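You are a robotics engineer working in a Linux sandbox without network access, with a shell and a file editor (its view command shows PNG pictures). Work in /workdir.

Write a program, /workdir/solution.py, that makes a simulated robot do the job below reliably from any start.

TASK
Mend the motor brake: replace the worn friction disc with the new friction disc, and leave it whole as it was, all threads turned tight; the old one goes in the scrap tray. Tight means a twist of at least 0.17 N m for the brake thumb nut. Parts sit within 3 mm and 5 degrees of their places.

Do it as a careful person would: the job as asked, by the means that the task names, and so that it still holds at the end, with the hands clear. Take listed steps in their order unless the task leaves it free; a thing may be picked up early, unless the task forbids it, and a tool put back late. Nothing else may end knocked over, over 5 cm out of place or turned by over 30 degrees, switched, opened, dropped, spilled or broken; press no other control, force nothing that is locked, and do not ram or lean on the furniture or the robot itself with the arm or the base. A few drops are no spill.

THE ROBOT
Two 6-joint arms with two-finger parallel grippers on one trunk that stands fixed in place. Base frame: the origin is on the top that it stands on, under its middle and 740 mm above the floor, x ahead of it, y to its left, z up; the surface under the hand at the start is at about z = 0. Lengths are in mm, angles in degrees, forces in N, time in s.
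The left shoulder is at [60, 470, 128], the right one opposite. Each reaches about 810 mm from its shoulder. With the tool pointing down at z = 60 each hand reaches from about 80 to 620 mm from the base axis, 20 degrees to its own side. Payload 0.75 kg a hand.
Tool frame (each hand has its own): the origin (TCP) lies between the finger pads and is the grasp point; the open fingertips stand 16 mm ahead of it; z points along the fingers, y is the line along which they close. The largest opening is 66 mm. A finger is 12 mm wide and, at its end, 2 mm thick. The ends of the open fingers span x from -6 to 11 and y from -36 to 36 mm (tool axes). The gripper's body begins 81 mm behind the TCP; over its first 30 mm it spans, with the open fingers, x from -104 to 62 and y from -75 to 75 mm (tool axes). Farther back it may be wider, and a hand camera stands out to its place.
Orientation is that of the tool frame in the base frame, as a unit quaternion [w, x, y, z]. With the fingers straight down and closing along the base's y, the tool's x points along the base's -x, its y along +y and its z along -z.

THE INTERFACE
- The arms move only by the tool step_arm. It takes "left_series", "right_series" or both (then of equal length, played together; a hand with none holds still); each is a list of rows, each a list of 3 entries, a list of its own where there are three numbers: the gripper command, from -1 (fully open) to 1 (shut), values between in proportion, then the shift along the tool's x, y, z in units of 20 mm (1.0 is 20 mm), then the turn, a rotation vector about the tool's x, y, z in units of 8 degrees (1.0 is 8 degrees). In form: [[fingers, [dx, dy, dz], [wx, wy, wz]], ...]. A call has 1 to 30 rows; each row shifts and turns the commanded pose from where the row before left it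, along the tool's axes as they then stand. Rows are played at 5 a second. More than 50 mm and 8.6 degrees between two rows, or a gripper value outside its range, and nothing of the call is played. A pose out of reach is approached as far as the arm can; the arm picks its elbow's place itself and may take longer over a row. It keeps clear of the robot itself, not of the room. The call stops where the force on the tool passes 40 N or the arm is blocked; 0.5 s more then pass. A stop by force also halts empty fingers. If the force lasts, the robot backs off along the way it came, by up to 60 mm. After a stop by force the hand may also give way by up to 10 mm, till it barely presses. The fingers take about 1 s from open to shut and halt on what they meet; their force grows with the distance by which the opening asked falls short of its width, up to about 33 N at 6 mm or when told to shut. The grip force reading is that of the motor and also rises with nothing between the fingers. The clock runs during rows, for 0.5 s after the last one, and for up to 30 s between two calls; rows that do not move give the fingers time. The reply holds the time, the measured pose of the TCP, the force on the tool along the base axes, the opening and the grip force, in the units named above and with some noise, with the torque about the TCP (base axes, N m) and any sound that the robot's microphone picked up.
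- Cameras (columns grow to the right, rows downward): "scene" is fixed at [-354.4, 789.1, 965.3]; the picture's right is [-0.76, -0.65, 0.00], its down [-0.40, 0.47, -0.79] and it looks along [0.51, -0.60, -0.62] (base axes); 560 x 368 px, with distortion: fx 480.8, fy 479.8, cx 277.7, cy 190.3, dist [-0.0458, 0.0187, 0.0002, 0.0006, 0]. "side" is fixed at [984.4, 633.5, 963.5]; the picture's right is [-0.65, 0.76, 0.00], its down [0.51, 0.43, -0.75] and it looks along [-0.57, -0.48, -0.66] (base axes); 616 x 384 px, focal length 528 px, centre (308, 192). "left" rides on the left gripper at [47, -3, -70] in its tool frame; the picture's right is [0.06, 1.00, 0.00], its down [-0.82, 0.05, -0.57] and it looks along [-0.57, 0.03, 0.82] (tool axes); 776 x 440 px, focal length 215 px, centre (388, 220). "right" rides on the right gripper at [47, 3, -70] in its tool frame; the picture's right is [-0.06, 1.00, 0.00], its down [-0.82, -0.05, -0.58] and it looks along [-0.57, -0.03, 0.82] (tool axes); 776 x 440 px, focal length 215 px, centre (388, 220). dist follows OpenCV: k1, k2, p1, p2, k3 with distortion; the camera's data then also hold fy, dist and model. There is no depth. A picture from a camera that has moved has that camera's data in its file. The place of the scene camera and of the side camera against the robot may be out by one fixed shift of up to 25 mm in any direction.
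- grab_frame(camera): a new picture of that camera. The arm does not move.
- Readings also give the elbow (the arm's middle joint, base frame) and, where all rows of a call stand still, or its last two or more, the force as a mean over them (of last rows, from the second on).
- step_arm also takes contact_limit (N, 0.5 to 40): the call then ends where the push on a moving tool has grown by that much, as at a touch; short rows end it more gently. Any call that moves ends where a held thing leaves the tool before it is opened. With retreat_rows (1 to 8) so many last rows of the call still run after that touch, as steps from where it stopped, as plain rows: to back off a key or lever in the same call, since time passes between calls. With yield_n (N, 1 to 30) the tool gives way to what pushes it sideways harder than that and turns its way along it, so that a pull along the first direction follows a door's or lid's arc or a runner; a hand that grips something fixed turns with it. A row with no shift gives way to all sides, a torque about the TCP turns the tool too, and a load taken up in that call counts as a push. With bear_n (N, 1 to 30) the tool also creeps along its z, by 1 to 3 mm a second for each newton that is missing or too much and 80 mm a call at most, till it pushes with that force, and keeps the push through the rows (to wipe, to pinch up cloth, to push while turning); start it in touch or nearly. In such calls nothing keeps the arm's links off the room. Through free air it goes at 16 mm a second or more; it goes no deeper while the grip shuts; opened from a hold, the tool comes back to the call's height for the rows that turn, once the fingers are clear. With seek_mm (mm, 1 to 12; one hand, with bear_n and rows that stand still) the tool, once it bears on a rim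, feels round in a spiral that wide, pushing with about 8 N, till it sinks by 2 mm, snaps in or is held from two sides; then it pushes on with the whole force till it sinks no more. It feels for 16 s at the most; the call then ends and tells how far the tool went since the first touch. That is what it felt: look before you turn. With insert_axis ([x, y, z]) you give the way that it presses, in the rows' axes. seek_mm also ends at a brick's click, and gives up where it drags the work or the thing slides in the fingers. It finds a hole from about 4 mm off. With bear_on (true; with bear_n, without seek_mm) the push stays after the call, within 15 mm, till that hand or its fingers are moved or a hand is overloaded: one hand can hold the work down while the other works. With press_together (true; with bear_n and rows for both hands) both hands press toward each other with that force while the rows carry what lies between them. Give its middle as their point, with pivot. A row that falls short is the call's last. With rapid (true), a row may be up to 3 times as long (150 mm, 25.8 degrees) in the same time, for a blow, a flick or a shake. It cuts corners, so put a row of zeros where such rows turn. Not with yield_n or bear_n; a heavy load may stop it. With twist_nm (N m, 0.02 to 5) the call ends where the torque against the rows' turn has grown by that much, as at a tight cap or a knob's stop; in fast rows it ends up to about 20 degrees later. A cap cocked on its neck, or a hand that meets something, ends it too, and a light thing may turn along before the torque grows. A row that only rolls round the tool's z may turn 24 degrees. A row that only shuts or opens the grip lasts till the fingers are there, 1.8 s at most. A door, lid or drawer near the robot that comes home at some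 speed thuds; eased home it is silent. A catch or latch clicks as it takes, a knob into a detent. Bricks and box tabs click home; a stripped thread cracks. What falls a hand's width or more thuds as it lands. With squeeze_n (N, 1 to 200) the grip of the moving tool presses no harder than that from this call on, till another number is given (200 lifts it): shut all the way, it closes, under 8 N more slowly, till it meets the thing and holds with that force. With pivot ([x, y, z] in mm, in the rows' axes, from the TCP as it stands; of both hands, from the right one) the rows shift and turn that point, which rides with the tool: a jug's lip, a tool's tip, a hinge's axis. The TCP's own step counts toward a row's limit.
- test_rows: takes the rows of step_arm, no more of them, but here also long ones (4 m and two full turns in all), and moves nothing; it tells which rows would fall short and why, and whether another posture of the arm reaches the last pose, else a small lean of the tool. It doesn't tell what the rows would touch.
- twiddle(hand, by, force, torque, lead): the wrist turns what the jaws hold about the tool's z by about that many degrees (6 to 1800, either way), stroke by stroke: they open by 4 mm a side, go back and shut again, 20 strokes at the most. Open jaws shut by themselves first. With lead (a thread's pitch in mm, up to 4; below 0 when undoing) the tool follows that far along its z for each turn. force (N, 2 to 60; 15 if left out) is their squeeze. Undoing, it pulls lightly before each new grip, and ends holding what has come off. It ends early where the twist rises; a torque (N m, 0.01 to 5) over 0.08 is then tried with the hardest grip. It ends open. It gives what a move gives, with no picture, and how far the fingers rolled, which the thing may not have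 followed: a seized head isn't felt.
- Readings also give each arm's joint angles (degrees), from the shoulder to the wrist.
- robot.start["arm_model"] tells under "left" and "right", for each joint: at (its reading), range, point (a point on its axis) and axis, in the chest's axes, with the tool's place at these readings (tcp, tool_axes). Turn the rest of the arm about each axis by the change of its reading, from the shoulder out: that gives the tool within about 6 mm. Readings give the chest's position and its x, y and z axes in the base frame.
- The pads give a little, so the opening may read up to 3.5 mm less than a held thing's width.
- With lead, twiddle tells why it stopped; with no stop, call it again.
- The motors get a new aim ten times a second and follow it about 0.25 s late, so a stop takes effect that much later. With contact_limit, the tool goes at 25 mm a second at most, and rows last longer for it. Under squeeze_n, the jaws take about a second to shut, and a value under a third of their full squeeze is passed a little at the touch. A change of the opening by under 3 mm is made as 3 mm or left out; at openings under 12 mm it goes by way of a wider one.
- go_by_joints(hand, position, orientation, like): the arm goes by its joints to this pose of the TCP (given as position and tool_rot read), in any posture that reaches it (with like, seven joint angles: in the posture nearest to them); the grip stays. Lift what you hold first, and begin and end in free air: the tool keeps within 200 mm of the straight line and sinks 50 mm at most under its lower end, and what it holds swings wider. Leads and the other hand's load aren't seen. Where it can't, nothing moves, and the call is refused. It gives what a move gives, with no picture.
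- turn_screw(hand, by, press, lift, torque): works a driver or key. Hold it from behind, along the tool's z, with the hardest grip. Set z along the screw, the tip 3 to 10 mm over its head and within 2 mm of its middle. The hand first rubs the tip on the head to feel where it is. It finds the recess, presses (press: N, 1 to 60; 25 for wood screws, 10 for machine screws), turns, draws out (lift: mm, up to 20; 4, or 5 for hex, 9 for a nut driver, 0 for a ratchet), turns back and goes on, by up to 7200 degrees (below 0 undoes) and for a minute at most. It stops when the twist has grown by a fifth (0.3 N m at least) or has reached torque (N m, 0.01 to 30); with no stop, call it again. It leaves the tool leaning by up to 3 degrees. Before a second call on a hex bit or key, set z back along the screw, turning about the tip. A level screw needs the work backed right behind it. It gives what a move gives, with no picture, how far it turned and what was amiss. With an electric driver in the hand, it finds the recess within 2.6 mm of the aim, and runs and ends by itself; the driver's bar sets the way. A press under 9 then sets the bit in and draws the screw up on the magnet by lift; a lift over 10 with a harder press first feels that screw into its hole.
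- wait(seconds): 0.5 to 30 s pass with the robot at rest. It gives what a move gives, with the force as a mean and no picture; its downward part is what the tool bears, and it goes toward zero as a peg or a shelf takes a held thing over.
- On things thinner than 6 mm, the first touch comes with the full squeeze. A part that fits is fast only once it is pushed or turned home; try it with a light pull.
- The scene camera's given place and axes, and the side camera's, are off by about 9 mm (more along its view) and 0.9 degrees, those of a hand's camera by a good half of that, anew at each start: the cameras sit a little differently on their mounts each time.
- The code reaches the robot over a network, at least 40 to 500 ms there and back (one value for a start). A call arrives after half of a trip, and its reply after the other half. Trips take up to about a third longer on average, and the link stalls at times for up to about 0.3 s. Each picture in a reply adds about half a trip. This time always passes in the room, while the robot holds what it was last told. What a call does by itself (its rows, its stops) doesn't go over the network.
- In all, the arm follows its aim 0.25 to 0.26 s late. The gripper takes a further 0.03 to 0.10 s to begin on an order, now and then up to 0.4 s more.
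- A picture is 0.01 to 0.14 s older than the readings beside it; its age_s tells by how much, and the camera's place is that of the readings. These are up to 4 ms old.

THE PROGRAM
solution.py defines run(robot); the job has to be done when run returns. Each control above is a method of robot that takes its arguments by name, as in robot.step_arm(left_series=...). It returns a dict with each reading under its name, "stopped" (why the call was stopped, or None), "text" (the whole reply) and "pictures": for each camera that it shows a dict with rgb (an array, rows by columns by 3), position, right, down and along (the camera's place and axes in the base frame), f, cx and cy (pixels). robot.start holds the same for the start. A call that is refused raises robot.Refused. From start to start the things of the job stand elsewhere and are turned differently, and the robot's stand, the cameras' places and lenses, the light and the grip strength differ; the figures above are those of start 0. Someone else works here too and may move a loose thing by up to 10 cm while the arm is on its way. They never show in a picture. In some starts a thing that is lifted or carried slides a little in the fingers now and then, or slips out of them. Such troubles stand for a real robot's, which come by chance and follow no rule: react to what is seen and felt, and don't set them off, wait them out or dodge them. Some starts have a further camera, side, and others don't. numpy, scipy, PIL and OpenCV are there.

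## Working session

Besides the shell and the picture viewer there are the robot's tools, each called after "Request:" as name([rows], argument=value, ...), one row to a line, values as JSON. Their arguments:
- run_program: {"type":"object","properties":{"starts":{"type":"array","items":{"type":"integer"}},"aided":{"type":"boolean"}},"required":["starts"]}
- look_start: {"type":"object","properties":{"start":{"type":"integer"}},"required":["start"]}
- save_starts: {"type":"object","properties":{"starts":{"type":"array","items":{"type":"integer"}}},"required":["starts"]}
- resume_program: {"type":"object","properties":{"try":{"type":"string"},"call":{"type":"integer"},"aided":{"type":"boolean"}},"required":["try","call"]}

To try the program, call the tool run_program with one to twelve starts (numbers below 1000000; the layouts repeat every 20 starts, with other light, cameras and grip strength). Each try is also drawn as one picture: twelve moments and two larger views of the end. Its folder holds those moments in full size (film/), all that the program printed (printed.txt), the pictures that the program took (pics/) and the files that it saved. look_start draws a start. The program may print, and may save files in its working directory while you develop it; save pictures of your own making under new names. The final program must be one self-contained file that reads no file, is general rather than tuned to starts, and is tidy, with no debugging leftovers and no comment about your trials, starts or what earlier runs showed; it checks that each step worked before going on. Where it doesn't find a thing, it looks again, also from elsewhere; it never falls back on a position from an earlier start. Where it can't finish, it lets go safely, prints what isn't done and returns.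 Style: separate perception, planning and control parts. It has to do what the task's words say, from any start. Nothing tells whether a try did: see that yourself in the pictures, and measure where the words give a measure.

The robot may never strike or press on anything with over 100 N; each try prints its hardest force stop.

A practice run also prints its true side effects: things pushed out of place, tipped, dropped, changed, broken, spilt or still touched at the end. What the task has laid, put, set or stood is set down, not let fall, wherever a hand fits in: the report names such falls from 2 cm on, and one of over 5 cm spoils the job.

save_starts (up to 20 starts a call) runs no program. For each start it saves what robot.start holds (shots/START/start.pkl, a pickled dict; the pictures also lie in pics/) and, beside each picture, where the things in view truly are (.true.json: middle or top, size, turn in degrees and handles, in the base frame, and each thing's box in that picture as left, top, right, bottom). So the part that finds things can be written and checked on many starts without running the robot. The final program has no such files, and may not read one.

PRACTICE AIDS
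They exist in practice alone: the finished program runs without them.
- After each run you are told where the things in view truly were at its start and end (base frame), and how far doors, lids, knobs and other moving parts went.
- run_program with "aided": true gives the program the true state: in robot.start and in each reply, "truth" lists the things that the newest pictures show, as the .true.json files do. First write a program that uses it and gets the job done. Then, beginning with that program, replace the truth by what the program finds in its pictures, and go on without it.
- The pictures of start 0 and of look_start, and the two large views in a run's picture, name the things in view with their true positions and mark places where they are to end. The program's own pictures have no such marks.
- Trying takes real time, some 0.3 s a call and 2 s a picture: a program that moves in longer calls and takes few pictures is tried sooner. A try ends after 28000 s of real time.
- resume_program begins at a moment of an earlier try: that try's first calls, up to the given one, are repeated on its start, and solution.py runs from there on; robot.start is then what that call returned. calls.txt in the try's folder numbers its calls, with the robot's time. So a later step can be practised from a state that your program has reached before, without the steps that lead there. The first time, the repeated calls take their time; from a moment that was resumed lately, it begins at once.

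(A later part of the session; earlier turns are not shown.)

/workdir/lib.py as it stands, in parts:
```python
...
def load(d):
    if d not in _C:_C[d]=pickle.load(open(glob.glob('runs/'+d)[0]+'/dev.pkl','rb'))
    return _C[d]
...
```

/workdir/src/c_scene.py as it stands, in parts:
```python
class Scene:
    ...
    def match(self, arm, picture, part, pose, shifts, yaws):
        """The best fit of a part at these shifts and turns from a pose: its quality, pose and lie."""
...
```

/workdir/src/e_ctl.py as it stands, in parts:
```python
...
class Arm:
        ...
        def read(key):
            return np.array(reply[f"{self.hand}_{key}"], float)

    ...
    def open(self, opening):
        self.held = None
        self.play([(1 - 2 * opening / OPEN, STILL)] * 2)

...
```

Request:
run_program(starts=[160,161,162,163,164,165,166,167,168,169,176,179], aided=true)

```text
start 160: the program ran to its end; ended at 1404 s after 681 calls; force stops 6, the hardest at 51 N; side effects: bk nut on the floor; picture: runs/027_start160/film.png
truly, at the start (base frame, mm): new friction disc middle [295.0, 200.0, 17.0], turned -76.0 degrees; brake armature middle [295.0, 0.0, 71.0], turned -90.0 degrees; brake magnet middle [295.0, 0.0, 89.0], turned -90.0 degrees; brake thumb nut middle [295.0, 41.0, 109.0], turned -90.0 degrees; brake thumb nut middle [295.0, -41.0, 109.0], turned -90.0 degrees; white brake fan middle [295.0, 0.0, 138.0], turned -90.0 degrees; worn friction disc middle [295.0, 0.0, 63.0], turned -90.0 degrees; scrap top [295.0, -250.0, 5.0], turned -90.0 degrees; scrap tray middle [295.0, -250.0, 18.0], turned -90.0 degrees; brake leaflet middle [513.0, 271.0, 133.0], turned -85.0 degrees
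truly, at the end (base frame, mm): new friction disc middle [293.0, 0.0, 106.0], turned -146.0 degrees; brake armature middle [295.0, 0.0, 71.0], turned -89.0 degrees; brake magnet middle [296.0, 0.0, 88.0], turned 177.0 degrees; brake thumb nut middle [179.0, 140.0, 7.0], turned -149.0 degrees; white brake fan middle [190.0, 290.0, 16.0], turned 139.0 degrees; worn friction disc middle [295.0, 0.0, 63.0], turned -90.0 degrees; scrap top [295.0, -250.0, 5.0], turned -90.0 degrees; scrap tray middle [295.0, -250.0, 18.0], turned -90.0 degrees; brake leaflet middle [513.0, 271.0, 133.0], turned -85.0 degrees
Trouble: the fan has left the fingers.
Trouble: the left thumb nut has left the fingers.
Trouble: the right thumb nut has left the fingers.
Trouble: the fingers missed the right thumb nut.
Trouble: the fingers missed the right thumb nut.
Trouble: the fingers missed the right thumb nut.
GONE right thumb nut
Trouble: the magnet has left the fingers.
Trouble: the fingers missed the magnet.
Trouble: the brake was not recognised.
Trouble: the brake was not recognised.
GONE magnet
Trouble: the left arm was stopped: stopped in row 9 (left hand): the force on the tool passed its limit at 40 N (the readings are from after the stop); the commanded pose is now the measured one.
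Trouble: the left arm was stopped: stopped in row 8 (left hand): the force on the tool passed its limit at 43 N (the readings are from after the stop); the commanded pose is now the measured one.
Trouble: the brake was not recognised.
Trouble: the brake was not recognised.
GONE armature
Trouble: the right arm was stopped: stopped in row 7 (right hand): the force on the tool passed its limit at 48 N (the readings are from after the stop); the commanded pose is now the measured one.
Trouble: the right arm was stopped: stopped in row 7 (right hand): the force on the tool passed its limit at 51 N (the readings are from after the stop); the commanded pose is now the measured one.
Trouble: the right arm was stopped: stopped in row 7 (right hand): the force on the tool passed its limit at 48 N (the readings are from after the stop); the commanded pose is now the measured one.
Trouble: the brake was not recognised.
GONE worn disc
Trouble: the new disc has left the fingers.
Trouble: the left arm was stopped: stopped in row 10 (left hand): the force on the tool passed its limit at 42 N (the readings are from after the stop); the commanded pose is now the measured one.
Trouble: the brake was not recognised.
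Trouble: the brake was not recognised.
GONE new disc

start 161: the program ran to its end; ended at 930 s after 520 calls; force stops 0; side effects: none; picture: runs/027_start161/film.png
truly, at the start (base frame, mm): new friction disc middle [300.0, 201.0, 17.0], turned -71.0 degrees; brake armature middle [295.0, 0.0, 71.0], turned -90.0 degrees; brake magnet middle [295.0, 0.0, 89.0], turned -90.0 degrees; brake thumb nut middle [295.0, 41.0, 109.0], turned -90.0 degrees; brake thumb nut middle [295.0, -41.0, 109.0], turned -90.0 degrees; white brake fan middle [295.0, 0.0, 138.0], turned -90.0 degrees; worn friction disc middle [295.0, 0.0, 63.0], turned -90.0 degrees; scrap top [295.0, -250.0, 5.0], turned -90.0 degrees; scrap tray middle [295.0, -250.0, 18.0], turned -90.0 degrees; brake leaflet middle [519.0, 102.0, 133.0], turned -95.0 degrees
truly, at the end (base frame, mm): new friction disc middle [295.0, 0.0, 63.0], turned -150.0 degrees; brake armature middle [439.0, -380.0, 4.0], turned -166.0 degrees; brake magnet middle [125.0, -171.0, 13.0], turned -101.0 degrees; brake thumb nut middle [168.0, 135.0, 7.0], turned -122.0 degrees; brake thumb nut middle [191.0, -118.0, 7.0], turned 4.0 degrees; white brake fan middle [276.0, -416.0, 16.0], turned -130.0 degrees; worn friction disc middle [290.0, -246.0, 10.0], turned -134.0 degrees; scrap top [292.0, -251.0, 5.0], turned -90.0 degrees; scrap tray middle [292.0, -251.0, 18.0], turned -90.0 degrees; brake leaflet middle [519.0, 102.0, 133.0], turned -95.0 degrees
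Trouble: the fan has left the fingers.
Trouble: the left thumb nut has left the fingers.
Trouble: the right thumb nut has left the fingers.
Trouble: the fingers missed the right thumb nut.
Trouble: the fingers missed the right thumb nut.
Trouble: the fingers missed the right thumb nut.
GONE right thumb nut
Trouble: the magnet has left the fingers.
Trouble: the armature has left the fingers.
Trouble: the worn disc has left the fingers.
Trouble: the new disc has left the fingers.

start 162: the program ran to its end; ended at 1100 s after 556 calls; force stops 0; side effects: none; picture: runs/027_start162/film.png
truly, at the start (base frame, mm): new friction disc middle [245.0, 200.0, 17.0], turned -76.0 degrees; brake armature middle [245.0, 0.0, 71.0], turned -90.0 degrees; brake magnet middle [245.0, 0.0, 89.0], turned -90.0 degrees; brake thumb nut middle [245.0, 41.0, 109.0], turned -90.0 degrees; brake thumb nut middle [245.0, -41.0, 109.0], turned -90.0 degrees; white brake fan middle [245.0, 0.0, 138.0], turned -90.0 degrees; worn friction disc middle [245.0, 0.0, 63.0], turned -90.0 degrees; scrap top [245.0, -250.0, 5.0], turned -90.0 degrees; scrap tray middle [245.0, -250.0, 18.0], turned -90.0 degrees; brake leaflet middle [503.0, 243.0, 133.0], turned -105.0 degrees
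truly, at the end (base frame, mm): new friction disc middle [245.0, 0.0, 63.0], turned -90.0 degrees; brake armature middle [528.0, -74.0, 4.0], turned -74.0 degrees; brake magnet middle [95.0, -242.0, 13.0], turned -97.0 degrees; brake thumb nut middle [283.0, 291.0, 7.0], turned -66.0 degrees; brake thumb nut middle [133.0, -154.0, 7.0], turned 10.0 degrees; white brake fan middle [473.0, -157.0, 16.0], turned -104.0 degrees; worn friction disc middle [248.0, -252.0, 10.0], turned -128.0 degrees; scrap top [246.0, -249.0, 5.0], turned -90.0 degrees; scrap tray middle [246.0, -249.0, 18.0], turned -90.0 degrees; brake leaflet middle [503.0, 243.0, 133.0], turned -105.0 degrees
Trouble: the fan has left the fingers.
Trouble: the left thumb nut has left the fingers.
Trouble: the right thumb nut has left the fingers.
Trouble: the right thumb nut is not where it was.
Trouble: the magnet has left the fingers.
Trouble: the armature has left the fingers.
Trouble: the armature is not where it was.
Trouble: no arm reaches the armature.
Trouble: no arm reaches the armature.
GONE armature
Trouble: the worn disc has left the fingers.
Trouble: the new disc has left the fingers.

start 163: the program ran to its end; ended at 1314 s after 676 calls; force stops 1, the hardest at 46 N; side effects: none; picture: runs/027_start163/film.png
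truly, at the start (base frame, mm): new friction disc middle [295.0, 200.0, 17.0], turned -76.0 degrees; brake armature middle [295.0, 0.0, 71.0], turned -90.0 degrees; brake magnet middle [295.0, 0.0, 89.0], turned -90.0 degrees; brake thumb nut middle [295.0, 41.0, 109.0], turned -90.0 degrees; brake thumb nut middle [295.0, -41.0, 109.0], turned -90.0 degrees; white brake fan middle [295.0, 0.0, 138.0], turned -90.0 degrees; worn friction disc middle [295.0, 0.0, 63.0], turned -90.0 degrees; scrap top [295.0, -250.0, 5.0], turned -90.0 degrees; scrap tray middle [295.0, -250.0, 18.0], turned -90.0 degrees; brake leaflet middle [629.0, 117.0, 133.0], turned -79.0 degrees
truly, at the end (base frame, mm): new friction disc middle [295.0, 0.0, 63.0], turned -90.0 degrees; brake armature middle [99.0, -201.0, 4.0], turned -98.0 degrees; brake magnet middle [39.0, -89.0, 13.0], turned -163.0 degrees; brake thumb nut middle [141.0, 151.0, 7.0], turned -75.0 degrees; brake thumb nut middle [156.0, -126.0, 7.0], turned 150.0 degrees; white brake fan middle [256.0, -158.0, 19.0], turned 119.0 degrees; worn friction disc middle [296.0, -258.0, 10.0], turned -139.0 degrees; scrap top [296.0, -255.0, 5.0], turned -89.0 degrees; scrap tray middle [296.0, -255.0, 18.0], turned -89.0 degrees
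Trouble: the fan has left the fingers.
Trouble: the fan is not where it was.
Trouble: the fan is not where it was.
Trouble: the fan was not found.
GONE fan
Trouble: the left thumb nut has left the fingers.
Trouble: the left arm was stopped: stopped in row 3 (left hand): the force on the tool passed its limit at 46 N (the readings are from after the stop); the commanded pose is now the measured one.
Trouble: the right thumb nut has left the fingers.
Trouble: the magnet has left the fingers.
Trouble: the magnet is not where it was.
Trouble: the magnet is not where it was.
Trouble: the magnet is not where it was.
GONE magnet
Trouble: the armature has left the fingers.
Trouble: the worn disc has left the fingers.
Trouble: the new disc has left the fingers.

start 164: the program ran to its end; ended at 1461 s after 635 calls; force stops 0; side effects: none; picture: runs/027_start164/film.png
truly, at the start (base frame, mm): new friction disc middle [297.0, 198.0, 17.0], turned -76.0 degrees; brake armature middle [295.0, 0.0, 71.0], turned -90.0 degrees; brake magnet middle [295.0, 0.0, 89.0], turned -90.0 degrees; brake thumb nut middle [295.0, 41.0, 109.0], turned -90.0 degrees; brake thumb nut middle [295.0, -41.0, 109.0], turned -90.0 degrees; white brake fan middle [295.0, 0.0, 138.0], turned -90.0 degrees; worn friction disc middle [295.0, 0.0, 63.0], turned -90.0 degrees; scrap top [295.0, -250.0, 5.0], turned -90.0 degrees; scrap tray middle [295.0, -250.0, 18.0], turned -90.0 degrees; brake leaflet middle [542.0, 255.0, 133.0], turned -89.0 degrees
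truly, at the end (base frame, mm): new friction disc middle [302.0, 109.0, 5.0], turned -88.0 degrees; brake armature middle [290.0, 472.0, 4.0], turned 0.0 degrees; brake magnet middle [159.0, 234.0, 13.0], turned -68.0 degrees; brake thumb nut middle [129.0, 145.0, 7.0], turned 90.0 degrees; brake thumb nut middle [150.0, -120.0, 7.0], turned -100.0 degrees; white brake fan middle [251.0, 340.0, 16.0], turned -128.0 degrees; worn friction disc middle [295.0, -244.0, 10.0], turned -136.0 degrees; scrap top [295.0, -250.0, 5.0], turned -90.0 degrees; scrap tray middle [295.0, -250.0, 18.0], turned -90.0 degrees; brake leaflet middle [542.0, 255.0, 133.0], turned -89.0 degrees
Trouble: the fan has left the fingers.
Trouble: the fan was not found.
Trouble: the fan was not found.
Trouble: the fan was not found.
GONE fan
Trouble: the left thumb nut has left the fingers.
Trouble: the left thumb nut lies another way than it seemed.
Trouble: the right thumb nut has left the fingers.
Trouble: the magnet has left the fingers.
Trouble: the armature has left the fingers.
Trouble: the worn disc has left the fingers.
Trouble: the new disc has left the fingers.
Trouble: the fingers missed the new disc.
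Trouble: the fingers missed the new disc.
Trouble: the fingers missed the new disc.
GONE new disc

start 165: the program ran to its end; ended at 1014 s after 569 calls; force stops 2, the hardest at 45 N; side effects: none; picture: runs/027_start165/film.png
truly, at the start (base frame, mm): new friction disc middle [242.0, 249.0, 17.0], turned -75.0 degrees; brake armature middle [245.0, 50.0, 71.0], turned -90.0 degrees; brake magnet middle [245.0, 50.0, 89.0], turned -90.0 degrees; brake thumb nut middle [245.0, 91.0, 109.0], turned -90.0 degrees; brake thumb nut middle [245.0, 9.0, 109.0], turned -90.0 degrees; white brake fan middle [245.0, 50.0, 138.0], turned -90.0 degrees; worn friction disc middle [245.0, 50.0, 63.0], turned -90.0 degrees; scrap top [245.0, -200.0, 5.0], turned -90.0 degrees; scrap tray middle [245.0, -200.0, 18.0], turned -90.0 degrees; brake leaflet middle [540.0, 161.0, 133.0], turned -110.0 degrees
truly, at the end (base frame, mm): 
Trouble: the fan has left the fingers.
Trouble: the fan was not found.
Trouble: the fan was not found.
Trouble: the fan was not found.
GONE fan
Trouble: the left thumb nut has left the fingers.
Trouble: the right thumb nut has left the fingers.
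Trouble: the magnet has left the fingers.
Trouble: the armature has left the fingers.
Trouble: the worn disc has left the fingers.
Trouble: the left arm was stopped: stopped in row 4 (left hand): the force on the tool passed its limit at 44 N (the readings are from after the stop); the commanded pose is now the measured one.
Trouble: the left arm was stopped: stopped in row 4 (left hand): the force on the tool passed its limit at 45 N (the readings are from after the stop); the commanded pose is now the measured one.
Trouble: the fingers missed the new disc.
Trouble: the new disc was not found.
GONE new disc

start 166: the program ran to its end; ended at 1033 s after 567 calls; force stops 1, the hardest at 50 N; side effects: bk worn on the floor; bk worn was dropped, not set down; picture: runs/027_start166/film.png
truly, at the start (base frame, mm): new friction disc middle [301.0, 147.0, 17.0], turned -75.0 degrees; brake armature middle [295.0, -50.0, 71.0], turned -90.0 degrees; brake magnet middle [295.0, -50.0, 89.0], turned -90.0 degrees; brake thumb nut middle [295.0, -9.0, 109.0], turned -90.0 degrees; brake thumb nut middle [295.0, -91.0, 109.0], turned -90.0 degrees; white brake fan middle [295.0, -50.0, 138.0], turned -90.0 degrees; worn friction disc middle [295.0, -50.0, 63.0], turned -90.0 degrees; scrap top [295.0, -300.0, 5.0], turned -90.0 degrees; scrap tray middle [295.0, -300.0, 18.0], turned -90.0 degrees; brake leaflet middle [507.0, 184.0, 133.0], turned -96.0 degrees
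truly, at the end (base frame, mm): new friction disc middle [295.0, -50.0, 63.0], turned 29.0 degrees; brake armature middle [292.0, -475.0, 4.0], turned 179.0 degrees; brake magnet middle [112.0, -261.0, 13.0], turned -104.0 degrees; brake thumb nut middle [100.0, -173.0, 7.0], turned 87.0 degrees; brake thumb nut middle [173.0, -195.0, 7.0], turned -164.0 degrees; white brake fan middle [459.0, -286.0, 16.0], turned -119.0 degrees; worn friction disc middle [-2590.0, -1426.0, -714.0], turned -149.0 degrees; scrap top [295.0, -302.0, 5.0], turned -90.0 degrees; scrap tray middle [295.0, -302.0, 18.0], turned -90.0 degrees; brake leaflet middle [507.0, 184.0, 133.0], turned -96.0 degrees
Trouble: the fan has left the fingers.
Trouble: the left thumb nut has left the fingers.
Trouble: the right thumb nut has left the fingers.
Trouble: the magnet has left the fingers.
Trouble: the armature has left the fingers.
Trouble: the worn disc has left the fingers.
Trouble: the worn disc is not where it was.
Trouble: the worn disc is not where it was.
Trouble: the worn disc is not where it was.
GONE worn disc
Trouble: the new disc has left the fingers.

start 167: the program ran to its end; ended at 1210 s after 651 calls; force stops 4, the hardest at 47 N; side effects: bk nut on the floor; picture: runs/027_start167/film.png
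truly, at the start (base frame, mm): new friction disc middle [202.0, 303.0, 17.0], turned -76.0 degrees; brake armature middle [195.0, 100.0, 71.0], turned -90.0 degrees; brake magnet middle [195.0, 100.0, 89.0], turned -90.0 degrees; brake thumb nut middle [195.0, 141.0, 109.0], turned -90.0 degrees; brake thumb nut middle [195.0, 59.0, 109.0], turned -90.0 degrees; white brake fan middle [195.0, 100.0, 138.0], turned -90.0 degrees; scrap top [195.0, -150.0, 5.0], turned -90.0 degrees; brake leaflet middle [428.0, 245.0, 133.0], turned -106.0 degrees; hex nut middle [515.0, -503.0, 11.0], turned -80.0 degrees; slot nut middle [515.0, -378.0, 15.0], turned -80.0 degrees; slot nut middle [535.0, -424.0, 15.0], turned -53.0 degrees; hex nut middle [535.0, -549.0, 11.0], turned -53.0 degrees; parts bin middle [565.0, -525.0, 40.0], turned -90.0 degrees; parts bin middle [565.0, -400.0, 40.0], turned -90.0 degrees; hex nut middle [575.0, -513.0, 11.0], turned -68.0 degrees; slot nut middle [575.0, -388.0, 15.0], turned -68.0 degrees
truly, at the end (base frame, mm): new friction disc middle [196.0, 99.0, 108.0], turned -81.0 degrees; brake armature middle [195.0, 98.0, 98.0], turned -90.0 degrees; brake magnet middle [279.0, 380.0, 13.0], turned -113.0 degrees; brake thumb nut middle [105.0, 276.0, 7.0], turned 169.0 degrees; brake thumb nut middle [374.0, 5304.0, -728.0], turned -97.0 degrees; white brake fan middle [260.0, 501.0, 16.0], turned 43.0 degrees; worn friction disc middle [195.0, 100.0, 63.0], turned -90.0 degrees; scrap top [195.0, -150.0, 5.0], turned -90.0 degrees; brake leaflet middle [428.0, 245.0, 133.0], turned -106.0 degrees; scrap tray middle [195.0, -150.0, 18.0], turned -90.0 degrees; slot nut middle [515.0, -378.0, 15.0], turned -80.0 degrees; slot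 nut middle [535.0, -424.0, 15.0], turned -53.0 degrees
Trouble: the fan has left the fingers.
Trouble: the left thumb nut has left the fingers.
Trouble: the left thumb nut lies another way than it seemed.
Trouble: the right thumb nut has left the fingers.
Trouble: the right thumb nut is not where it was.
Trouble: the right thumb nut is not where it was.
Trouble: the right thumb nut is not where it was.
GONE right thumb nut
Trouble: the magnet has left the fingers.
Trouble: the armature has left the fingers.
Trouble: there is no room to lay down the armature.
Trouble: there is no room to lay down the armature.
Trouble: there is no room to lay down the armature.
GONE armature
Trouble: the brake was not recognised.
Trouble: the brake was not recognised.
Trouble: the brake was not recognised.
Trouble: the brake was not recognised.
GONE worn disc
Trouble: the new disc is not where it was.
Trouble: the new disc has left the fingers.
Trouble: the left arm was stopped: stopped in row 7 (left hand): the force on the tool passed its limit at 46 N (the readings are from after the stop); the commanded pose is now the measured one.
Trouble: the left arm was stopped: stopped in row 7 (left hand): the force on the tool passed its limit at 47 N (the readings are from after the stop); the commanded pose is now the measured one.
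GONE new disc

start 168: the program ran to its end; ended at 1008 s after 562 calls; force stops 1, the hardest at 40 N; side effects: none; picture: runs/027_start168/film.png
truly, at the start (base frame, mm): new friction disc middle [294.0, 153.0, 17.0], turned -75.0 degrees; brake armature middle [295.0, -50.0, 71.0], turned -90.0 degrees; brake magnet middle [295.0, -50.0, 89.0], turned -90.0 degrees; brake thumb nut middle [295.0, -9.0, 109.0], turned -90.0 degrees; brake thumb nut middle [295.0, -91.0, 109.0], turned -90.0 degrees; white brake fan middle [295.0, -50.0, 138.0], turned -90.0 degrees; worn friction disc middle [295.0, -50.0, 63.0], turned -90.0 degrees; scrap top [295.0, -300.0, 5.0], turned -90.0 degrees; scrap tray middle [295.0, -300.0, 18.0], turned -90.0 degrees; brake leaflet middle [590.0, 70.0, 133.0], turned -74.0 degrees
truly, at the end (base frame, mm): new friction disc middle [295.0, -50.0, 63.0], turned -90.0 degrees; brake armature middle [284.0, -471.0, 4.0], turned 178.0 degrees; brake magnet middle [81.0, -251.0, 13.0], turned -95.0 degrees; brake thumb nut middle [312.0, -10.0, 64.0], turned -100.0 degrees; brake thumb nut middle [109.0, -168.0, 7.0], turned -43.0 degrees; white brake fan middle [462.0, -216.0, 16.0], turned -148.0 degrees; worn friction disc middle [296.0, -298.0, 10.0], turned -144.0 degrees; scrap top [298.0, -304.0, 5.0], turned -90.0 degrees; scrap tray middle [298.0, -304.0, 18.0], turned -90.0 degrees
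Trouble: the fan has left the fingers.
Trouble: the left thumb nut has left the fingers.
Trouble: the left thumb nut is not where it was.
Trouble: the left thumb nut is not where it was.
Trouble: the left thumb nut is not where it was.
GONE left thumb nut
Trouble: the right thumb nut has left the fingers.
Trouble: the right thumb nut lies another way than it seemed.
Trouble: the right arm was stopped: stopped in row 4 (right hand): the force on the tool passed its limit at 40 N (the readings are from after the stop); the commanded pose is now the measured one.
Trouble: the right thumb nut is not where it was.
GONE right thumb nut
Trouble: the magnet has left the fingers.
Trouble: the armature has left the fingers.
Trouble: the worn disc has left the fingers.
Trouble: the new disc has left the fingers.
Trouble: the new disc is not where it was.

start 169: the program ran to its end; ended at 1394 s after 723 calls; force stops 0; side effects: none; picture: runs/027_start169/film.png
truly, at the start (base frame, mm): new friction disc middle [292.0, 203.0, 17.0], turned -74.0 degrees; brake armature middle [295.0, 0.0, 71.0], turned -90.0 degrees; brake magnet middle [295.0, 0.0, 89.0], turned -90.0 degrees; brake thumb nut middle [295.0, 41.0, 109.0], turned -90.0 degrees; brake thumb nut middle [295.0, -41.0, 109.0], turned -90.0 degrees; white brake fan middle [295.0, 0.0, 138.0], turned -90.0 degrees; worn friction disc middle [295.0, 0.0, 63.0], turned -90.0 degrees; scrap top [295.0, -250.0, 5.0], turned -90.0 degrees; scrap tray middle [295.0, -250.0, 18.0], turned -90.0 degrees; brake leaflet middle [601.0, 167.0, 133.0], turned -73.0 degrees
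truly, at the end (base frame, mm): new friction disc middle [295.0, 0.0, 63.0], turned -90.0 degrees; brake armature middle [295.0, 0.0, 71.0], turned -90.0 degrees; brake magnet middle [172.0, 271.0, 29.0], turned -51.0 degrees; brake thumb nut middle [186.0, 144.0, 7.0], turned 177.0 degrees; brake thumb nut middle [165.0, -129.0, 7.0], turned 108.0 degrees; white brake fan middle [321.0, 318.0, 16.0], turned 76.0 degrees; worn friction disc middle [292.0, -251.0, 10.0], turned -139.0 degrees; scrap top [294.0, -250.0, 5.0], turned -89.0 degrees; scrap tray middle [294.0, -250.0, 18.0], turned -89.0 degrees
Trouble: the fan has left the fingers.
Trouble: the left thumb nut has left the fingers.
Trouble: the left thumb nut lies another way than it seemed.
Trouble: the right thumb nut has left the fingers.
Trouble: the magnet has left the fingers.
Trouble: the armature has left the fingers.
Trouble: the worn disc has left the fingers.
Trouble: the new disc has left the fingers.
Trouble: the armature has left the fingers.
Trouble: the magnet is not where it was.
Trouble: the magnet has left the fingers.
Trouble: the magnet was not found.
Trouble: the magnet was not found.
GONE magnet

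start 176: the program ran to its end; ended at 1013 s after 518 calls; force stops 0; side effects: none; picture: runs/027_start176/film.png
truly, at the start (base frame, mm): new friction disc middle [293.0, 308.0, 17.0], turned -74.0 degrees; brake armature middle [295.0, 100.0, 71.0], turned -90.0 degrees; brake magnet middle [295.0, 100.0, 89.0], turned -90.0 degrees; brake thumb nut middle [295.0, 141.0, 109.0], turned -90.0 degrees; brake thumb nut middle [295.0, 59.0, 109.0], turned -90.0 degrees; white brake fan middle [295.0, 100.0, 138.0], turned -90.0 degrees; scrap top [295.0, -150.0, 5.0], turned -90.0 degrees; scrap tray middle [295.0, -150.0, 18.0], turned -90.0 degrees; brake leaflet middle [562.0, 161.0, 133.0], turned -99.0 degrees
truly, at the end (base frame, mm): 
Trouble: the fan has left the fingers.
Trouble: the fan is not where it was.
Trouble: the fan was not found.
Trouble: the fan is not where it was.
GONE fan
Trouble: the left thumb nut has left the fingers.
Trouble: the right thumb nut has left the fingers.
Trouble: the magnet has left the fingers.
Trouble: the armature has left the fingers.
Trouble: the worn disc has left the fingers.
Trouble: the new disc has left the fingers.

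start 179: the program ran to its end; ended at 2165 s after 1027 calls; force stops 0; side effects: none; picture: runs/027_start179/film.png
truly, at the start (base frame, mm): new friction disc middle [195.0, 200.0, 17.0], turned -76.0 degrees; brake armature middle [195.0, 0.0, 71.0], turned -90.0 degrees; brake magnet middle [195.0, 0.0, 89.0], turned -90.0 degrees; brake thumb nut middle [195.0, 41.0, 109.0], turned -90.0 degrees; brake thumb nut middle [195.0, -41.0, 109.0], turned -90.0 degrees; white brake fan middle [195.0, 0.0, 138.0], turned -90.0 degrees; scrap top [195.0, -250.0, 5.0], turned -90.0 degrees; scrap tray middle [195.0, -250.0, 18.0], turned -90.0 degrees; brake leaflet middle [516.0, 126.0, 133.0], turned -102.0 degrees
truly, at the end (base frame, mm): new friction disc middle [195.0, 0.0, 63.0], turned -150.0 degrees; brake armature middle [195.0, -1.0, 71.0], turned -90.0 degrees; brake magnet middle [195.0, -1.0, 89.0], turned -90.0 degrees; brake thumb nut middle [195.0, 41.0, 109.0], turned -101.0 degrees; brake thumb nut middle [195.0, -41.0, 109.0], turned -26.0 degrees; white brake fan middle [195.0, 0.0, 138.0], turned -90.0 degrees; worn friction disc middle [194.0, -243.0, 10.0], turned -121.0 degrees; scrap top [194.0, -250.0, 5.0], turned -90.0 degrees; scrap tray middle [194.0, -250.0, 18.0], turned -90.0 degrees; brake leaflet middle [516.0, 126.0, 133.0], turned -102.0 degrees; slot nut middle [515.0, -478.0, 15.0], turned -80.0 degrees
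Trouble: the fan has left the fingers.
Trouble: the left thumb nut has left the fingers.
Trouble: the right thumb nut has left the fingers.
Trouble: the magnet has left the fingers.
Trouble: the armature has left the fingers.
Trouble: the worn disc has left the fingers.
Trouble: the new disc has left the fingers.
Trouble: the armature has left the fingers.
Trouble: the magnet has left the fingers.
Trouble: the right thumb nut has left the fingers.
Trouble: the left thumb nut has left the fingers.
Trouble: the fan has left the fingers.
```

```bash
cd /workdir; cat > t_gone.py <<'E'
import glob,re,pickle,os,numpy as np,sys
np.set_printoptions(precision=0,suppress=True)
KEY={'fan':'fan','magnet':'magnet','armature':'armature','worn disc':'worn','new disc':'new','left thumb nut':'nut','right thumb nut':'nut'}
n=0
for d in sorted(glob.glob('runs/'+sys.argv[1]+'*')):
    T=open(d+'/notes.txt').read();D=pickle.load(open(d+'/dev.pkl','rb'))
    for c,name,pos in re.findall(r'^(\d+)\|\d+ INJECTED (.*) \[(.*)\]',T,re.M):
        c=int(c);n+=1
        nxt=next((int(k),m) for k,m in re.findall(r'^(\d+)\|\d+ (GONE.*|MARK (?!trouble).*)',T,re.M) if int(k)>c)
        tro=[m for k,m in re.findall(r'^(\d+)\|\d+ TROUBLE (.*)',T,re.M) if c<int(k)<=nxt[0]]
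        if not tro:continue
        b=D['marks'][c][1]['state'][12:14]
        tr=[(i,[(x['centre'],x.get('tilt',0)) for x in p['truth'] if KEY[name] in x['name'] and 'brake' in x['name']+'brake'*('disc' in name) and x['centre'][2]!=109]) for i,p in enumerate(D['pics']) if c+8<p['call']<=nxt[0] and p['truth']]
        tr=[t for t in tr if t[1]]
        print(d[9:],c,name,'dropped at',np.array(pos.split(),float),'brake',b,'|',tr[:1],'|',nxt[1][:4],[t.replace(name,'').replace('the ','')[:16] for t in tro])
print(n)
E
python3 t_gone.py 027
```

```text
start160 254 right thumb nut dropped at [-38. -66. 148.] brake [298.   0.] | [(27, [([179.0, 140.0, 7.0], 0), ([-1420.0, -1407.0, -728.0], 90)])] | GONE ['fingers missed ', 'fingers missed ', 'fingers missed ']
start160 343 magnet dropped at [-25. -27. 190.] brake [298.   0.] | [(41, [([295.0, -2.0, 88.0], 0)])] | GONE ['fingers missed ', 'brake was not re', 'brake was not re']
start160 558 new disc dropped at [ -1. 142.  67.] brake [297.  -0.] | [(87, [([309.0, 133.0, 5.0], 0)])] | GONE ['left arm was sto', 'brake was not re', 'brake was not re']
start161 252 right thumb nut dropped at [-29. -59. 149.] brake [297.  -5.] | [(27, [([168.0, 135.0, 7.0], 0), ([197.0, -119.0, 7.0], 180)])] | GONE ['fingers missed ', 'fingers missed ', 'fingers missed ']
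start162 280 right thumb nut dropped at [  53. -109.   74.] brake [230.  -7.] | [(32, [([283.0, 291.0, 7.0], 0), ([308.0, -98.0, 12.0], 90)])] | MARK [' is not where it']
start162 420 armature dropped at [ 28. -47. 175.] brake [232.  -6.] | [(59, [([528.0, -74.0, 4.0], 0)])] | GONE [' is not where it', 'no arm reaches ', 'no arm reaches ']
start163 27 fan dropped at [  49. -118.  161.] brake [292.  -3.] | [(9, [([256.0, -152.0, 19.0], 162)])] | GONE [' is not where it', ' is not where it', ' was not found']
start163 181 left thumb nut dropped at [-95. 102.  73.] brake [290.  -2.] | [(30, [([204.0, 118.0, 12.0], 90)])] | MARK ['left arm was sto']
start163 452 magnet dropped at [-25. -26. 192.] brake [291.  -2.] | [(61, [([292.0, 1.0, 126.0], 9)])] | GONE [' is not where it', ' is not where it', ' is not where it']Traceback (most recent call last):
  File "/workdir/t_gone.py", line 12, in <module>
    b=D['marks'][c][1]['state'][12:14]
      ~~~~~~~~~~^^^
KeyError: 540
```

```bash
cd /workdir; sed -i "s/b=D\['marks'\]\[c\]/b=D['marks'][min(k for k in D['marks'] if k>=c)]/" t_gone.py; python3 t_gone.py 027 | tail -n +10
```

```text
start163 540 armature dropped at [ -1.   3. 117.] brake [292.  -2.] | [(84, [([295.0, 0.0, 71.0], 0)])] | MARK [' has left finger']
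start164 28 fan dropped at [-22.  77. 187.] brake [293.   3.] | [(10, [([251.0, 340.0, 16.0], 180)])] | GONE [' was not found', ' was not found', ' was not found']
start164 190 left thumb nut dropped at [-45.  67. 133.] brake [293.   3.] | [(40, [([82.0, 318.0, 7.0], 180)])] | MARK [' lies another wa']
start164 558 new disc dropped at [  1.  94. 127.] brake [294.   3.] | [(91, [([302.0, 109.0, 5.0], 0)])] | GONE ['fingers missed ', 'fingers missed ', 'fingers missed ']
start165 31 fan dropped at [ 31. 110. 160.] brake [239.  48.] | [(9, [([299.0, 273.0, 17.0], 177)])] | GONE [' was not found', ' was not found', ' was not found']
start166 445 worn disc dropped at [  2. -34. 176.] brake [296. -54.] | [(63, [([-2590.0, -1426.0, -714.0], 90)])] | GONE [' is not where it', ' is not where it', ' is not where it']
start167 149 left thumb nut dropped at [  7.  74. 175.] brake [198.  94.] | [(30, [([71.0, 238.0, 7.0], 0)])] | MARK [' lies another wa']
start167 317 right thumb nut dropped at [ -5.  -5. 173.] brake [198.  94.] | [(40, [([105.0, 276.0, 7.0], 0), ([374.0, 5304.0, -728.0], 90)])] | GONE [' is not where it', ' is not where it', ' is not where it']
start167 442 armature dropped at [ -5. -62. 177.] brake [196.  93.] | [(70, [([194.0, 97.0, 99.0], 24)])] | GONE ['there is no room', 'there is no room', 'there is no room']
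start167 591 new disc dropped at [ -2. 109. 107.] brake [196.  93.] | [(108, [([191.0, 233.0, 5.0], 0)])] | GONE ['left arm was sto', 'left arm was sto']
start168 138 left thumb nut dropped at [-16.  24. 175.] brake [298. -53.] | [(20, [([293.0, -9.0, 115.0], 25)])] | GONE [' is not where it', ' is not where it', ' is not where it']
start168 282 right thumb nut dropped at [-61. -58. 119.] brake [296. -54.] | [(37, [([293.0, -9.0, 115.0], 25), ([177.0, -210.0, 7.0], 180)])] | GONE [' lies another wa', 'right arm was st', ' is not where it']
start168 494 new disc dropped at [  1. 138.  67.] brake [296. -54.] | [(77, [([298.0, 101.0, 8.0], 7)])] | MARK [' is not where it']
start169 138 left thumb nut dropped at [-49.  76. 122.] brake [297.   1.] | [(26, [([116.0, 151.0, 7.0], 0)])] | MARK [' lies another wa']
start169 664 magnet dropped at [-124.  225.   78.] brake [297.   0.] | [(94, [([172.0, 271.0, 29.0], 90)])] | GONE [' was not found', ' was not found']
start176 27 fan dropped at [ -1.  57. 184.] brake [291.  97.] | [] | GONE [' is not where it', ' was not found', ' is not where it']
87
```

```bash
cd /workdir; awk -F'|' '$1>=262 && $1<=300' runs/027_start161/notes.txt | cut -c1-140 | grep -v "on brake\|look \|match.* 0\.[0-4][0-9] " | head -40; echo; awk -F'|' '$1>=560 && $1<=600' runs/027_start164/notes.txt | cut -c1-140 | grep -v "on brake\|look \|match.* 0\.[0-4][0-9] " | head -30
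```

```text
263|507 pic 28 right [ 225.45 -320.27  299.7 ]
266|513 pic 29 right [295.85 -45.78 171.14]
268|514 pic 30 right [295.68 -45.2  146.51]
270|519 settle [ 0.1   0.53  2.42  0.16  0.1  -0.24]
271|520 settle [ 1.43  0.47  2.25  0.13 -0.42 -0.12]
272|522 settle [-0.3   0.92  0.9   0.24  0.04  0.24]
273|523 settle [-0.52 -1.61 -3.39 -0.42 -0.13 -0.13]
274|524 settle [-0.35  2.09  1.52  0.43 -0.01  0.17]
275|527 stroke 0.18 5.30 [ 2.81 -2.24 -1.34] [-2. -6. -2.]
276|530 TROUBLE the fingers missed the right thumb nut
276|530 MARK trouble cpu 12
285|542 pic 31 right [ 126.13 -259.09  289.63]
288|548 pic 32 right [296.8  -45.68 171.59]
290|550 pic 33 right [295.43 -45.61 145.05]
292|554 settle [-0.54  0.14 -0.11  0.19 -0.01  0.01]
293|557 stroke 0.19 5.30 [-1.35  0.75 -0.  ] [-0.2  2.9 -0.7]
294|559 TROUBLE the fingers missed the right thumb nut
294|559 MARK trouble cpu 13

567|1311 pic 91 left [225.28 319.83 299.66]
567|1311 match new disc 0.99 0 [301.02 114.99   1.07   0.     0.     0.73]
570|1319 pic 92 left [300.81 114.56 108.74]
570|1319 match new disc 0.99 0 [299.58 112.95  -0.58   0.     0.     1.52]
572|1322 pic 93 left [300.78 110.08  41.68]
574|1326 settle [ -3.34   4.86 -17.39   2.16   1.04   1.75]
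575|1329 settle [ -3.87   5.24 -16.98   2.39   1.27   1.84]
576|1331 settle [ -2.99   5.34 -17.27   2.21   1.23   1.04]
577|1333 settle [ -2.87   5.28 -17.29   2.2    1.29   1.02]
578|1335 settle [ -2.57   5.57 -17.02   2.22   1.24   0.94]
580|1340 grip new disc 0.00
581|1342 TROUBLE the fingers missed the new disc
581|1342 MARK trouble cpu 36
590|1361 pic 94 left [124.79 259.43 290.4 ]
590|1361 match new disc 0.98 0 [300.03 117.16   3.59   0.     0.    10.68]
593|1368 pic 95 left [300.89 115.76 126.9 ]
593|1368   match new disc 0 0.98 0.98 [-0.07 -4.54 -4.63  0.1  -0.01 -7.84]
593|1368   match new disc 0 0.87 0.87 [-0.04 -4.21 -4.06  2.09 -0.27 -8.48]
593|1368 match new disc 0.98 0 [299.95 112.6   -1.04   0.     0.     2.83]
595|1371 pic 96 left [301.45 110.46  41.37]
597|1376 settle [ -4.     4.49 -16.89   2.16   1.26   0.37]
598|1378 settle [ -3.9    4.51 -16.8    2.18   1.21   0.33]
599|1380 settle [ -3.9    4.42 -16.89   2.19   1.19   0.29]
600|1383 settle [ -3.8    4.43 -16.89   2.18   1.19   0.23]
```

```bash
cd /workdir; awk -F'|' '$1>=252 && $1<=263' runs/027_start161/notes.txt | cut -c1-140 | head -20; echo; awk -F'|' '$1>=254 && $1<=265' runs/027_start160/notes.txt | cut -c1-140 | head -20; echo;  awk -F'|' '$1>=190 && $1<=232' runs/027_start163/notes.txt | cut -c1-140 | grep -v "on brake\|look \|  match"  | head -40; echo;  awk -F'|' '$1>=290 && $1<=345' runs/027_start168/notes.txt | cut -c1-140 | grep -v "on brake\|look \|  match"  | head -40
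```

```text
252|492 TEXT heard: thud
252|492 INJECTED right thumb nut [-28.79 -59.34 148.96]
252|492 TROUBLE the right thumb nut has left the fingers
252|492 MARK trouble cpu 11
261|502 pic 27 right [295.78 -46.23 173.28]
261|502 look right 0.90 [ 0.21 -0.34  0.32 -0.03 -0.02 -0.09] off [-1.49 -0.79  0.65  1.32  1.28  6.02] [296.88  -5.43  -0.78]
261|502 on brake right thumb nut 0.00 0.55 0.88 [ 0.08  0.08 -2.57 -0.14  0.07  0.  ]
261|502 on brake right thumb nut 4.00 0.42 0.88 [-0.03 -0.16 -1.4   0.    0.01  0.  ]
261|502 on brake right thumb nut 8.00 0.42 0.75 [ 0.14  0.15  9.51 -0.12  0.1   0.  ]
261|502 on brake right thumb nut 12.00 0.34 0.71 [ 0.04 -0.01 10.3  -0.05  0.07  0.  ]
261|502 on brake right thumb nut 16.00 0.29 0.58 [-0.08 -0.08 15.24  0.05 -0.08 -0.  ]
261|502 on brake right thumb nut 20.00 0.32 0.67 [ 0.25  0.   22.13  0.02  0.08  0.  ]
261|502 on brake right thumb nut 24.00 0.39 0.71 [ 0.35 -0.04 25.62  0.04  0.15 -0.  ]
261|502 on brake right thumb nut 28.00 0.26 0.79 [ 0.39 -0.15 29.55  0.08  0.21  0.  ]
261|502 on brake right thumb nut 32.00 0.32 0.75 [ 0.58 -0.24 31.86  0.17  0.29  0.  ]
261|502 on brake right thumb nut 36.00 0.29 0.62 [ 0.06 -0.06 35.04 -0.01 -0.01  0.  ]
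261|502 on brake right thumb nut 40.00 0.39 0.50 [ 0.11  0.3  40.91 -0.28  0.01  0.  ]
263|507 pic 28 right [ 225.45 -320.27  299.7 ]

254|582 TEXT heard: thud, thud
254|582 INJECTED right thumb nut [-37.58 -65.98 148.29]
254|582 TROUBLE the right thumb nut has left the fingers
254|582 MARK trouble cpu 11
263|594 pic 27 right [297.5  -40.67 172.41]
263|594 look right 0.90 [-0.01 -0.27  0.77  0.   -0.02 -0.12] off [-0.65 -0.72  0.01  1.96 -0.94  2.51] [298.29   0.24  -0.  ]
263|594 on brake right thumb nut 0.00 0.58 0.96 [ 0.   -0.04 -2.56 -0.02  0.03  0.  ]
263|594 on brake right thumb nut 4.00 0.61 0.96 [ 0.06 -0.28 -1.58  0.11  0.03  0.  ]
263|594 on brake right thumb nut 8.00 0.32 0.79 [ 0.16  0.19  9.65 -0.14  0.08 -0.  ]
263|594 on brake right thumb nut 12.00 0.32 0.75 [ 0.02 -0.05 11.6   0.07  0.02  0.  ]
263|594 on brake right thumb nut 16.00 0.24 0.62 [ 0.17 -0.2  13.51  0.12  0.1  -0.  ]
263|594 on brake right thumb nut 20.00 0.26 0.79 [-0.14 -0.05 19.69  0.08 -0.05 -0.  ]
263|594 on brake right thumb nut 24.00 0.24 0.83 [-0.17  0.09 27.74  0.01 -0.06  0.  ]
263|594 on brake right thumb nut 28.00 0.32 0.88 [-0.35  0.04 28.38 -0.03 -0.18 -0.  ]
263|594 on brake right thumb nut 32.00 0.21 0.67 [-0.06 -0.   33.32  0.02 -0.03  0.  ]
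263|594 on brake right thumb nut 36.00 0.34 0.54 [ 0.15  0.   36.71  0.03  0.01 -0.  ]
265|599 pic 28 right [ 225.73 -321.    300.54]

190|368 pic 30 left [225.27 319.59 299.85]
190|368 match left thumb nut 0.88 -90 [198.37 117.65   0.93   0.     0.    15.18]
191|368 pic 31 left [225.29 319.59 299.86]
194|374 pic 32 left [197.52 118.54 111.85]
194|374 match left thumb nut 0.85 -90 [199.35 114.96  -2.23   0.     0.    15.42]
196|377 pic 33 left [198.73 116.61  41.14]
196|377 match left thumb nut 0.80 -90 [199.84 113.26  -3.95   0.     0.    15.24]
198|382 settle [-0.47  0.01 -0.16 -0.01  0.08 -0.02]
200|384 grip left thumb nut 22.40
204|394 put [ 0.74 -2.64 -0.5  -0.34 -0.1   0.18] [0.1 5.6 1.9]
205|395 put [ 0.21 -1.56 -3.24 -0.72 -0.09  0.03] [ 1.  -5.4  2.2]
206|397 put [ 0.02 -2.77 -3.65 -0.46 -0.16 -0.03] [-1.2 12.   9. ]
210|404 settle [ 1.29  0.92 -3.5   0.25  0.33  0.29]
211|405 settle [ 1.3   0.95 -3.4   0.21  0.29  0.35]
212|406 settle [ 1.31  0.96 -3.39  0.16  0.26  0.31]
213|408 settle [ 1.31  0.96 -3.39  0.16  0.26  0.31]
214|409 STOPPED stopped in row 3 (left hand): the force on the tool passed its limit at 46 N (the readings are from after the stop); the com
214|409 TROUBLE the left arm was stopped: stopped in row 3 (left hand): the force on the tool passed its limit at 46 N (the readings are fro
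214|409 MARK trouble cpu 24
223|424 pic 34 left [124.55 259.27 290.89]
223|424 match left thumb nut 0.75 90 [119.76 156.6    2.79   0.     0.    75.03]
224|424 pic 35 left [124.6  259.33 290.9 ]
227|429 pic 36 left [120.02 156.87 129.92]
227|429 match left thumb nut 0.57 -90 [117.89 155.25   1.58   0.     0.    75.11]
229|433 pic 37 left [117.13 153.86  44.02]
229|433 match left thumb nut 0.79 -90 [118.97 154.15  -0.4    0.     0.    72.66]
231|438 settle [-0.82  0.73 -0.91  0.13  0.22  0.02]
232|439 settle [ 0.32  0.97 -0.57  0.34 -0.12  0.09]

291|552 pic 37 right [294.4  -94.76 175.03]
293|558 pic 38 right [ 226.06 -319.26  299.5 ]
293|558 match right thumb nut 0.89 0 [ 179.47 -218.13    1.09    0.      0.     -0.  ]
293|558 match right thumb nut 0.61 90 [351.85 112.25   0.32   0.     0.   -75.25]
294|558 pic 39 right [ 226.06 -319.34  299.6 ]
297|564 pic 40 right [ 179.12 -217.21  112.91]
297|564 match right thumb nut 0.87 180 [ 177.25 -213.13    0.67    0.      0.      0.05]
299|566 pic 41 right [ 177.64 -212.5    42.92]
299|566 match right thumb nut 0.86 180 [ 176.57 -211.56   -1.17    0.      0.      0.03]
299|566 TROUBLE the right thumb nut lies another way than it seemed
299|566 MARK trouble cpu 22
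308|581 pic 42 right [ 124.79 -258.61  288.34]
311|586 pic 43 right [ 176.22 -211.48  124.45]
311|586 match right thumb nut 0.92 0 [ 177.57 -213.22   -3.09    0.      0.      0.02]
313|588 pic 44 right [ 177.87 -212.46   39.36]
313|588 match right thumb nut 0.83 180 [ 176.13 -211.7    -0.42    0.      0.      0.01]
315|592 settle [-0.35 -0.56 -0.81 -0.14  0.11  0.11]
317|595 grip right thumb nut 22.30
321|603 put [-0.08  1.41  0.52  0.03  0.03  0.04] [-2.3 -8.8  0.4]
322|605 put [-0.01  2.52  0.3   0.71 -0.02 -0.01] [ 1.4  4.9 11.9]
326|611 settle [ 1.28 -2.01 -4.6  -1.08 -0.24  0.18]
327|612 settle [ 1.3  -2.16 -4.59 -1.04 -0.01 -0.02]
328|614 settle [ 1.39 -2.18 -4.45 -1.01  0.01 -0.03]
329|615 settle [ 1.39 -2.18 -4.45 -1.01  0.01 -0.03]
330|616 STOPPED stopped in row 4 (right hand): the force on the tool passed its limit at 40 N (the readings are from after the stop); the co
330|616 TROUBLE the right arm was stopped: stopped in row 4 (right hand): the force on the tool passed its limit at 40 N (the readings are f
330|616 MARK trouble cpu 23
339|630 pic 45 right [ 250.56 -170.52  300.53]
339|630 match right thumb nut 0.66 90 [340.89  51.38   2.17   0.     0.   -89.46]
342|637 pic 46 left [251.06 170.26 300.12]
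345|642 pic 47 left [341.56  51.2   97.36]
345|642 match right thumb nut 0.00 0 False
345|642 TROUBLE the right thumb nut is not where it was
345|642 MARK trouble cpu 26
345|642 GONE right thumb nut
```

```bash
cd /workdir; python3 - <<'E'
import glob,re,collections,numpy as np
Q=collections.defaultdict(list)
for f in sorted(glob.glob('runs/02[0-5]_*/notes.txt')):
    cur=[]
    for l in open(f):
        m=re.match(r'\d+\|\d+ on brake (\D+) ([\d.]+) ([\d.]+) ([\d.]+)',l)
        if m:cur.append(float(m[3]))
        m=re.match(r'\d+\|\d+ check (\D+?) (-?[\d.]+|None)',l)
        if m:Q[m[1].replace('left ','').replace('right ','')].append((max(cur[-3:]),float(m[2]) if m[2]!='None' else np.nan))
for k,v in Q.items():
    v=np.array(v);print(k,len(v),np.percentile(v[:,0],[0,5,25,50,90]).round(2),np.nanmin(v[:,1]),np.nanmax(v[:,1]),np.isnan(v[:,1]).sum())
E
for s in 163:452 167:442 168:138 160:343; do d=runs/027_start${s%:*}; awk -F'|' -v c=${s#*:} '$1>=c && $1<=c+12' $d/notes.txt | grep "pic \|look\|on brake" | awk '$2!="on" || $(NF-7)>0.35|| $(NF-8)>0.35' | cut -c1-110 | head -5; done
```

```text
thumb nut 92 [0.66 0.79 0.89 0.95 0.97] -1.18 7.76 0
new disc 23 [0.8  0.82 0.94 0.96 0.99] -0.07 0.54 0
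armature 23 [0.58 0.66 0.7  0.74 0.81] -0.62 0.4 0
magnet 23 [0.83 0.85 0.92 0.95 0.97] -0.4 0.21 0
fan 22 [0.73 0.8  0.87 0.9  0.92] -0.01 0.2 0
460|882 pic 60 right [291.98  -3.44 176.12]
460|882 look right 0.57 [-0.39  0.09 -0.   -0.07 -0.13  0.04] off [ 1.16 -0.62  1.01 -1.44 -0.33  0.89] [291.1
460|882 on brake magnet 4.00 0.19 0.42 [ 0.12 -0.03  4.86  0.32  0.1  -0.26]
460|882 on brake magnet 8.00 0.23 0.46 [ 0.2  -0.01  9.26  0.32  0.25 -0.77]
460|882 on brake magnet 12.00 0.23 0.50 [ 0.06 -0.15 10.37  0.09  0.15 -0.46]
451|880 pic 70 left [196.79  93.19 174.11]
451|880 look left 0.65 [ 0.42  0.04 -0.   -0.01  0.02  0.1 ] off [-0.75 -0.29 -0.6   4.31 -0.72  1.67] [196.08
451|880 on brake armature 0.00 0.19 0.92 [ 0.27  0.07 -0.63  0.03  0.06  0.25]
451|880 on brake armature 4.00 0.26 0.96 [-0.1  -0.13  6.97 -0.07  0.01  0.22]
451|880 on brake armature 8.00 0.27 0.96 [-0.09 -0.02  8.13 -0.01 -0.02  0.38]
146|275 pic 19 right [297.18 -13.62 176.61]
146|275 look right 0.76 [-0.14  0.26  0.17  0.09  0.02  0.01] off [ 1.29  1.35 -1.73 -5.26  1.3   3.7 ] [297.7
146|275 on brake left thumb nut 0.00 0.05 0.71 [-0.31  0.11  1.24 -0.05 -0.15  0.  ]
146|275 on brake left thumb nut 4.00 0.18 0.62 [-0.55  0.14  6.69 -0.04 -0.23  0.  ]
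146|275 on brake left thumb nut 8.00 0.13 0.62 [-0.47 -0.07  8.19  0.06 -0.2   0.  ]
352|768 pic 41 left [296.37   0.73 173.9 ]
352|768 look left 0.65 [-0.22  0.25 -0.24  0.   -0.07  0.02] off [-0.46 -0.23  0.09  1.59 -0.99 -1.37] [298.15
352|768 on brake magnet 0.00 0.72 1.00 [-0.33 -1.16 -0.13  1.26 -0.13 -0.67]
352|768 on brake magnet 4.00 0.71 1.00 [-0.32 -1.12 -0.04  1.28 -0.14 -0.67]
352|768 on brake magnet 8.00 0.69 1.00 [-0.32 -1.08  0.08  1.3  -0.13 -0.67]
```

```bash
cd /workdir; python3 - <<'E'
import cv2,pickle,numpy as np
o=[]
for s,i in((163,60),(167,70),(168,19),(160,41),(161,27),(176,9)):
    L=pickle.load(open(f'runs/027_start{s}/dev.pkl','rb'))['pics']
    im=cv2.imdecode(L[i]['png'],1)[::-1,::-1,::-1][140:440,238:538];im=cv2.resize((255*(im/255.)**.8).astype(np.uint8),None,fx=1.7,fy=1.7,interpolation=cv2.INTER_CUBIC)
    cv2.putText(im,f'{s} {i}',(4,16),0,.55,(0,255,255),1);o.append(im)
cv2.imwrite('v/a.png',np.vstack([np.hstack(o[:3]),np.hstack(o[3:])]))
E
```

```text
(no output)
```

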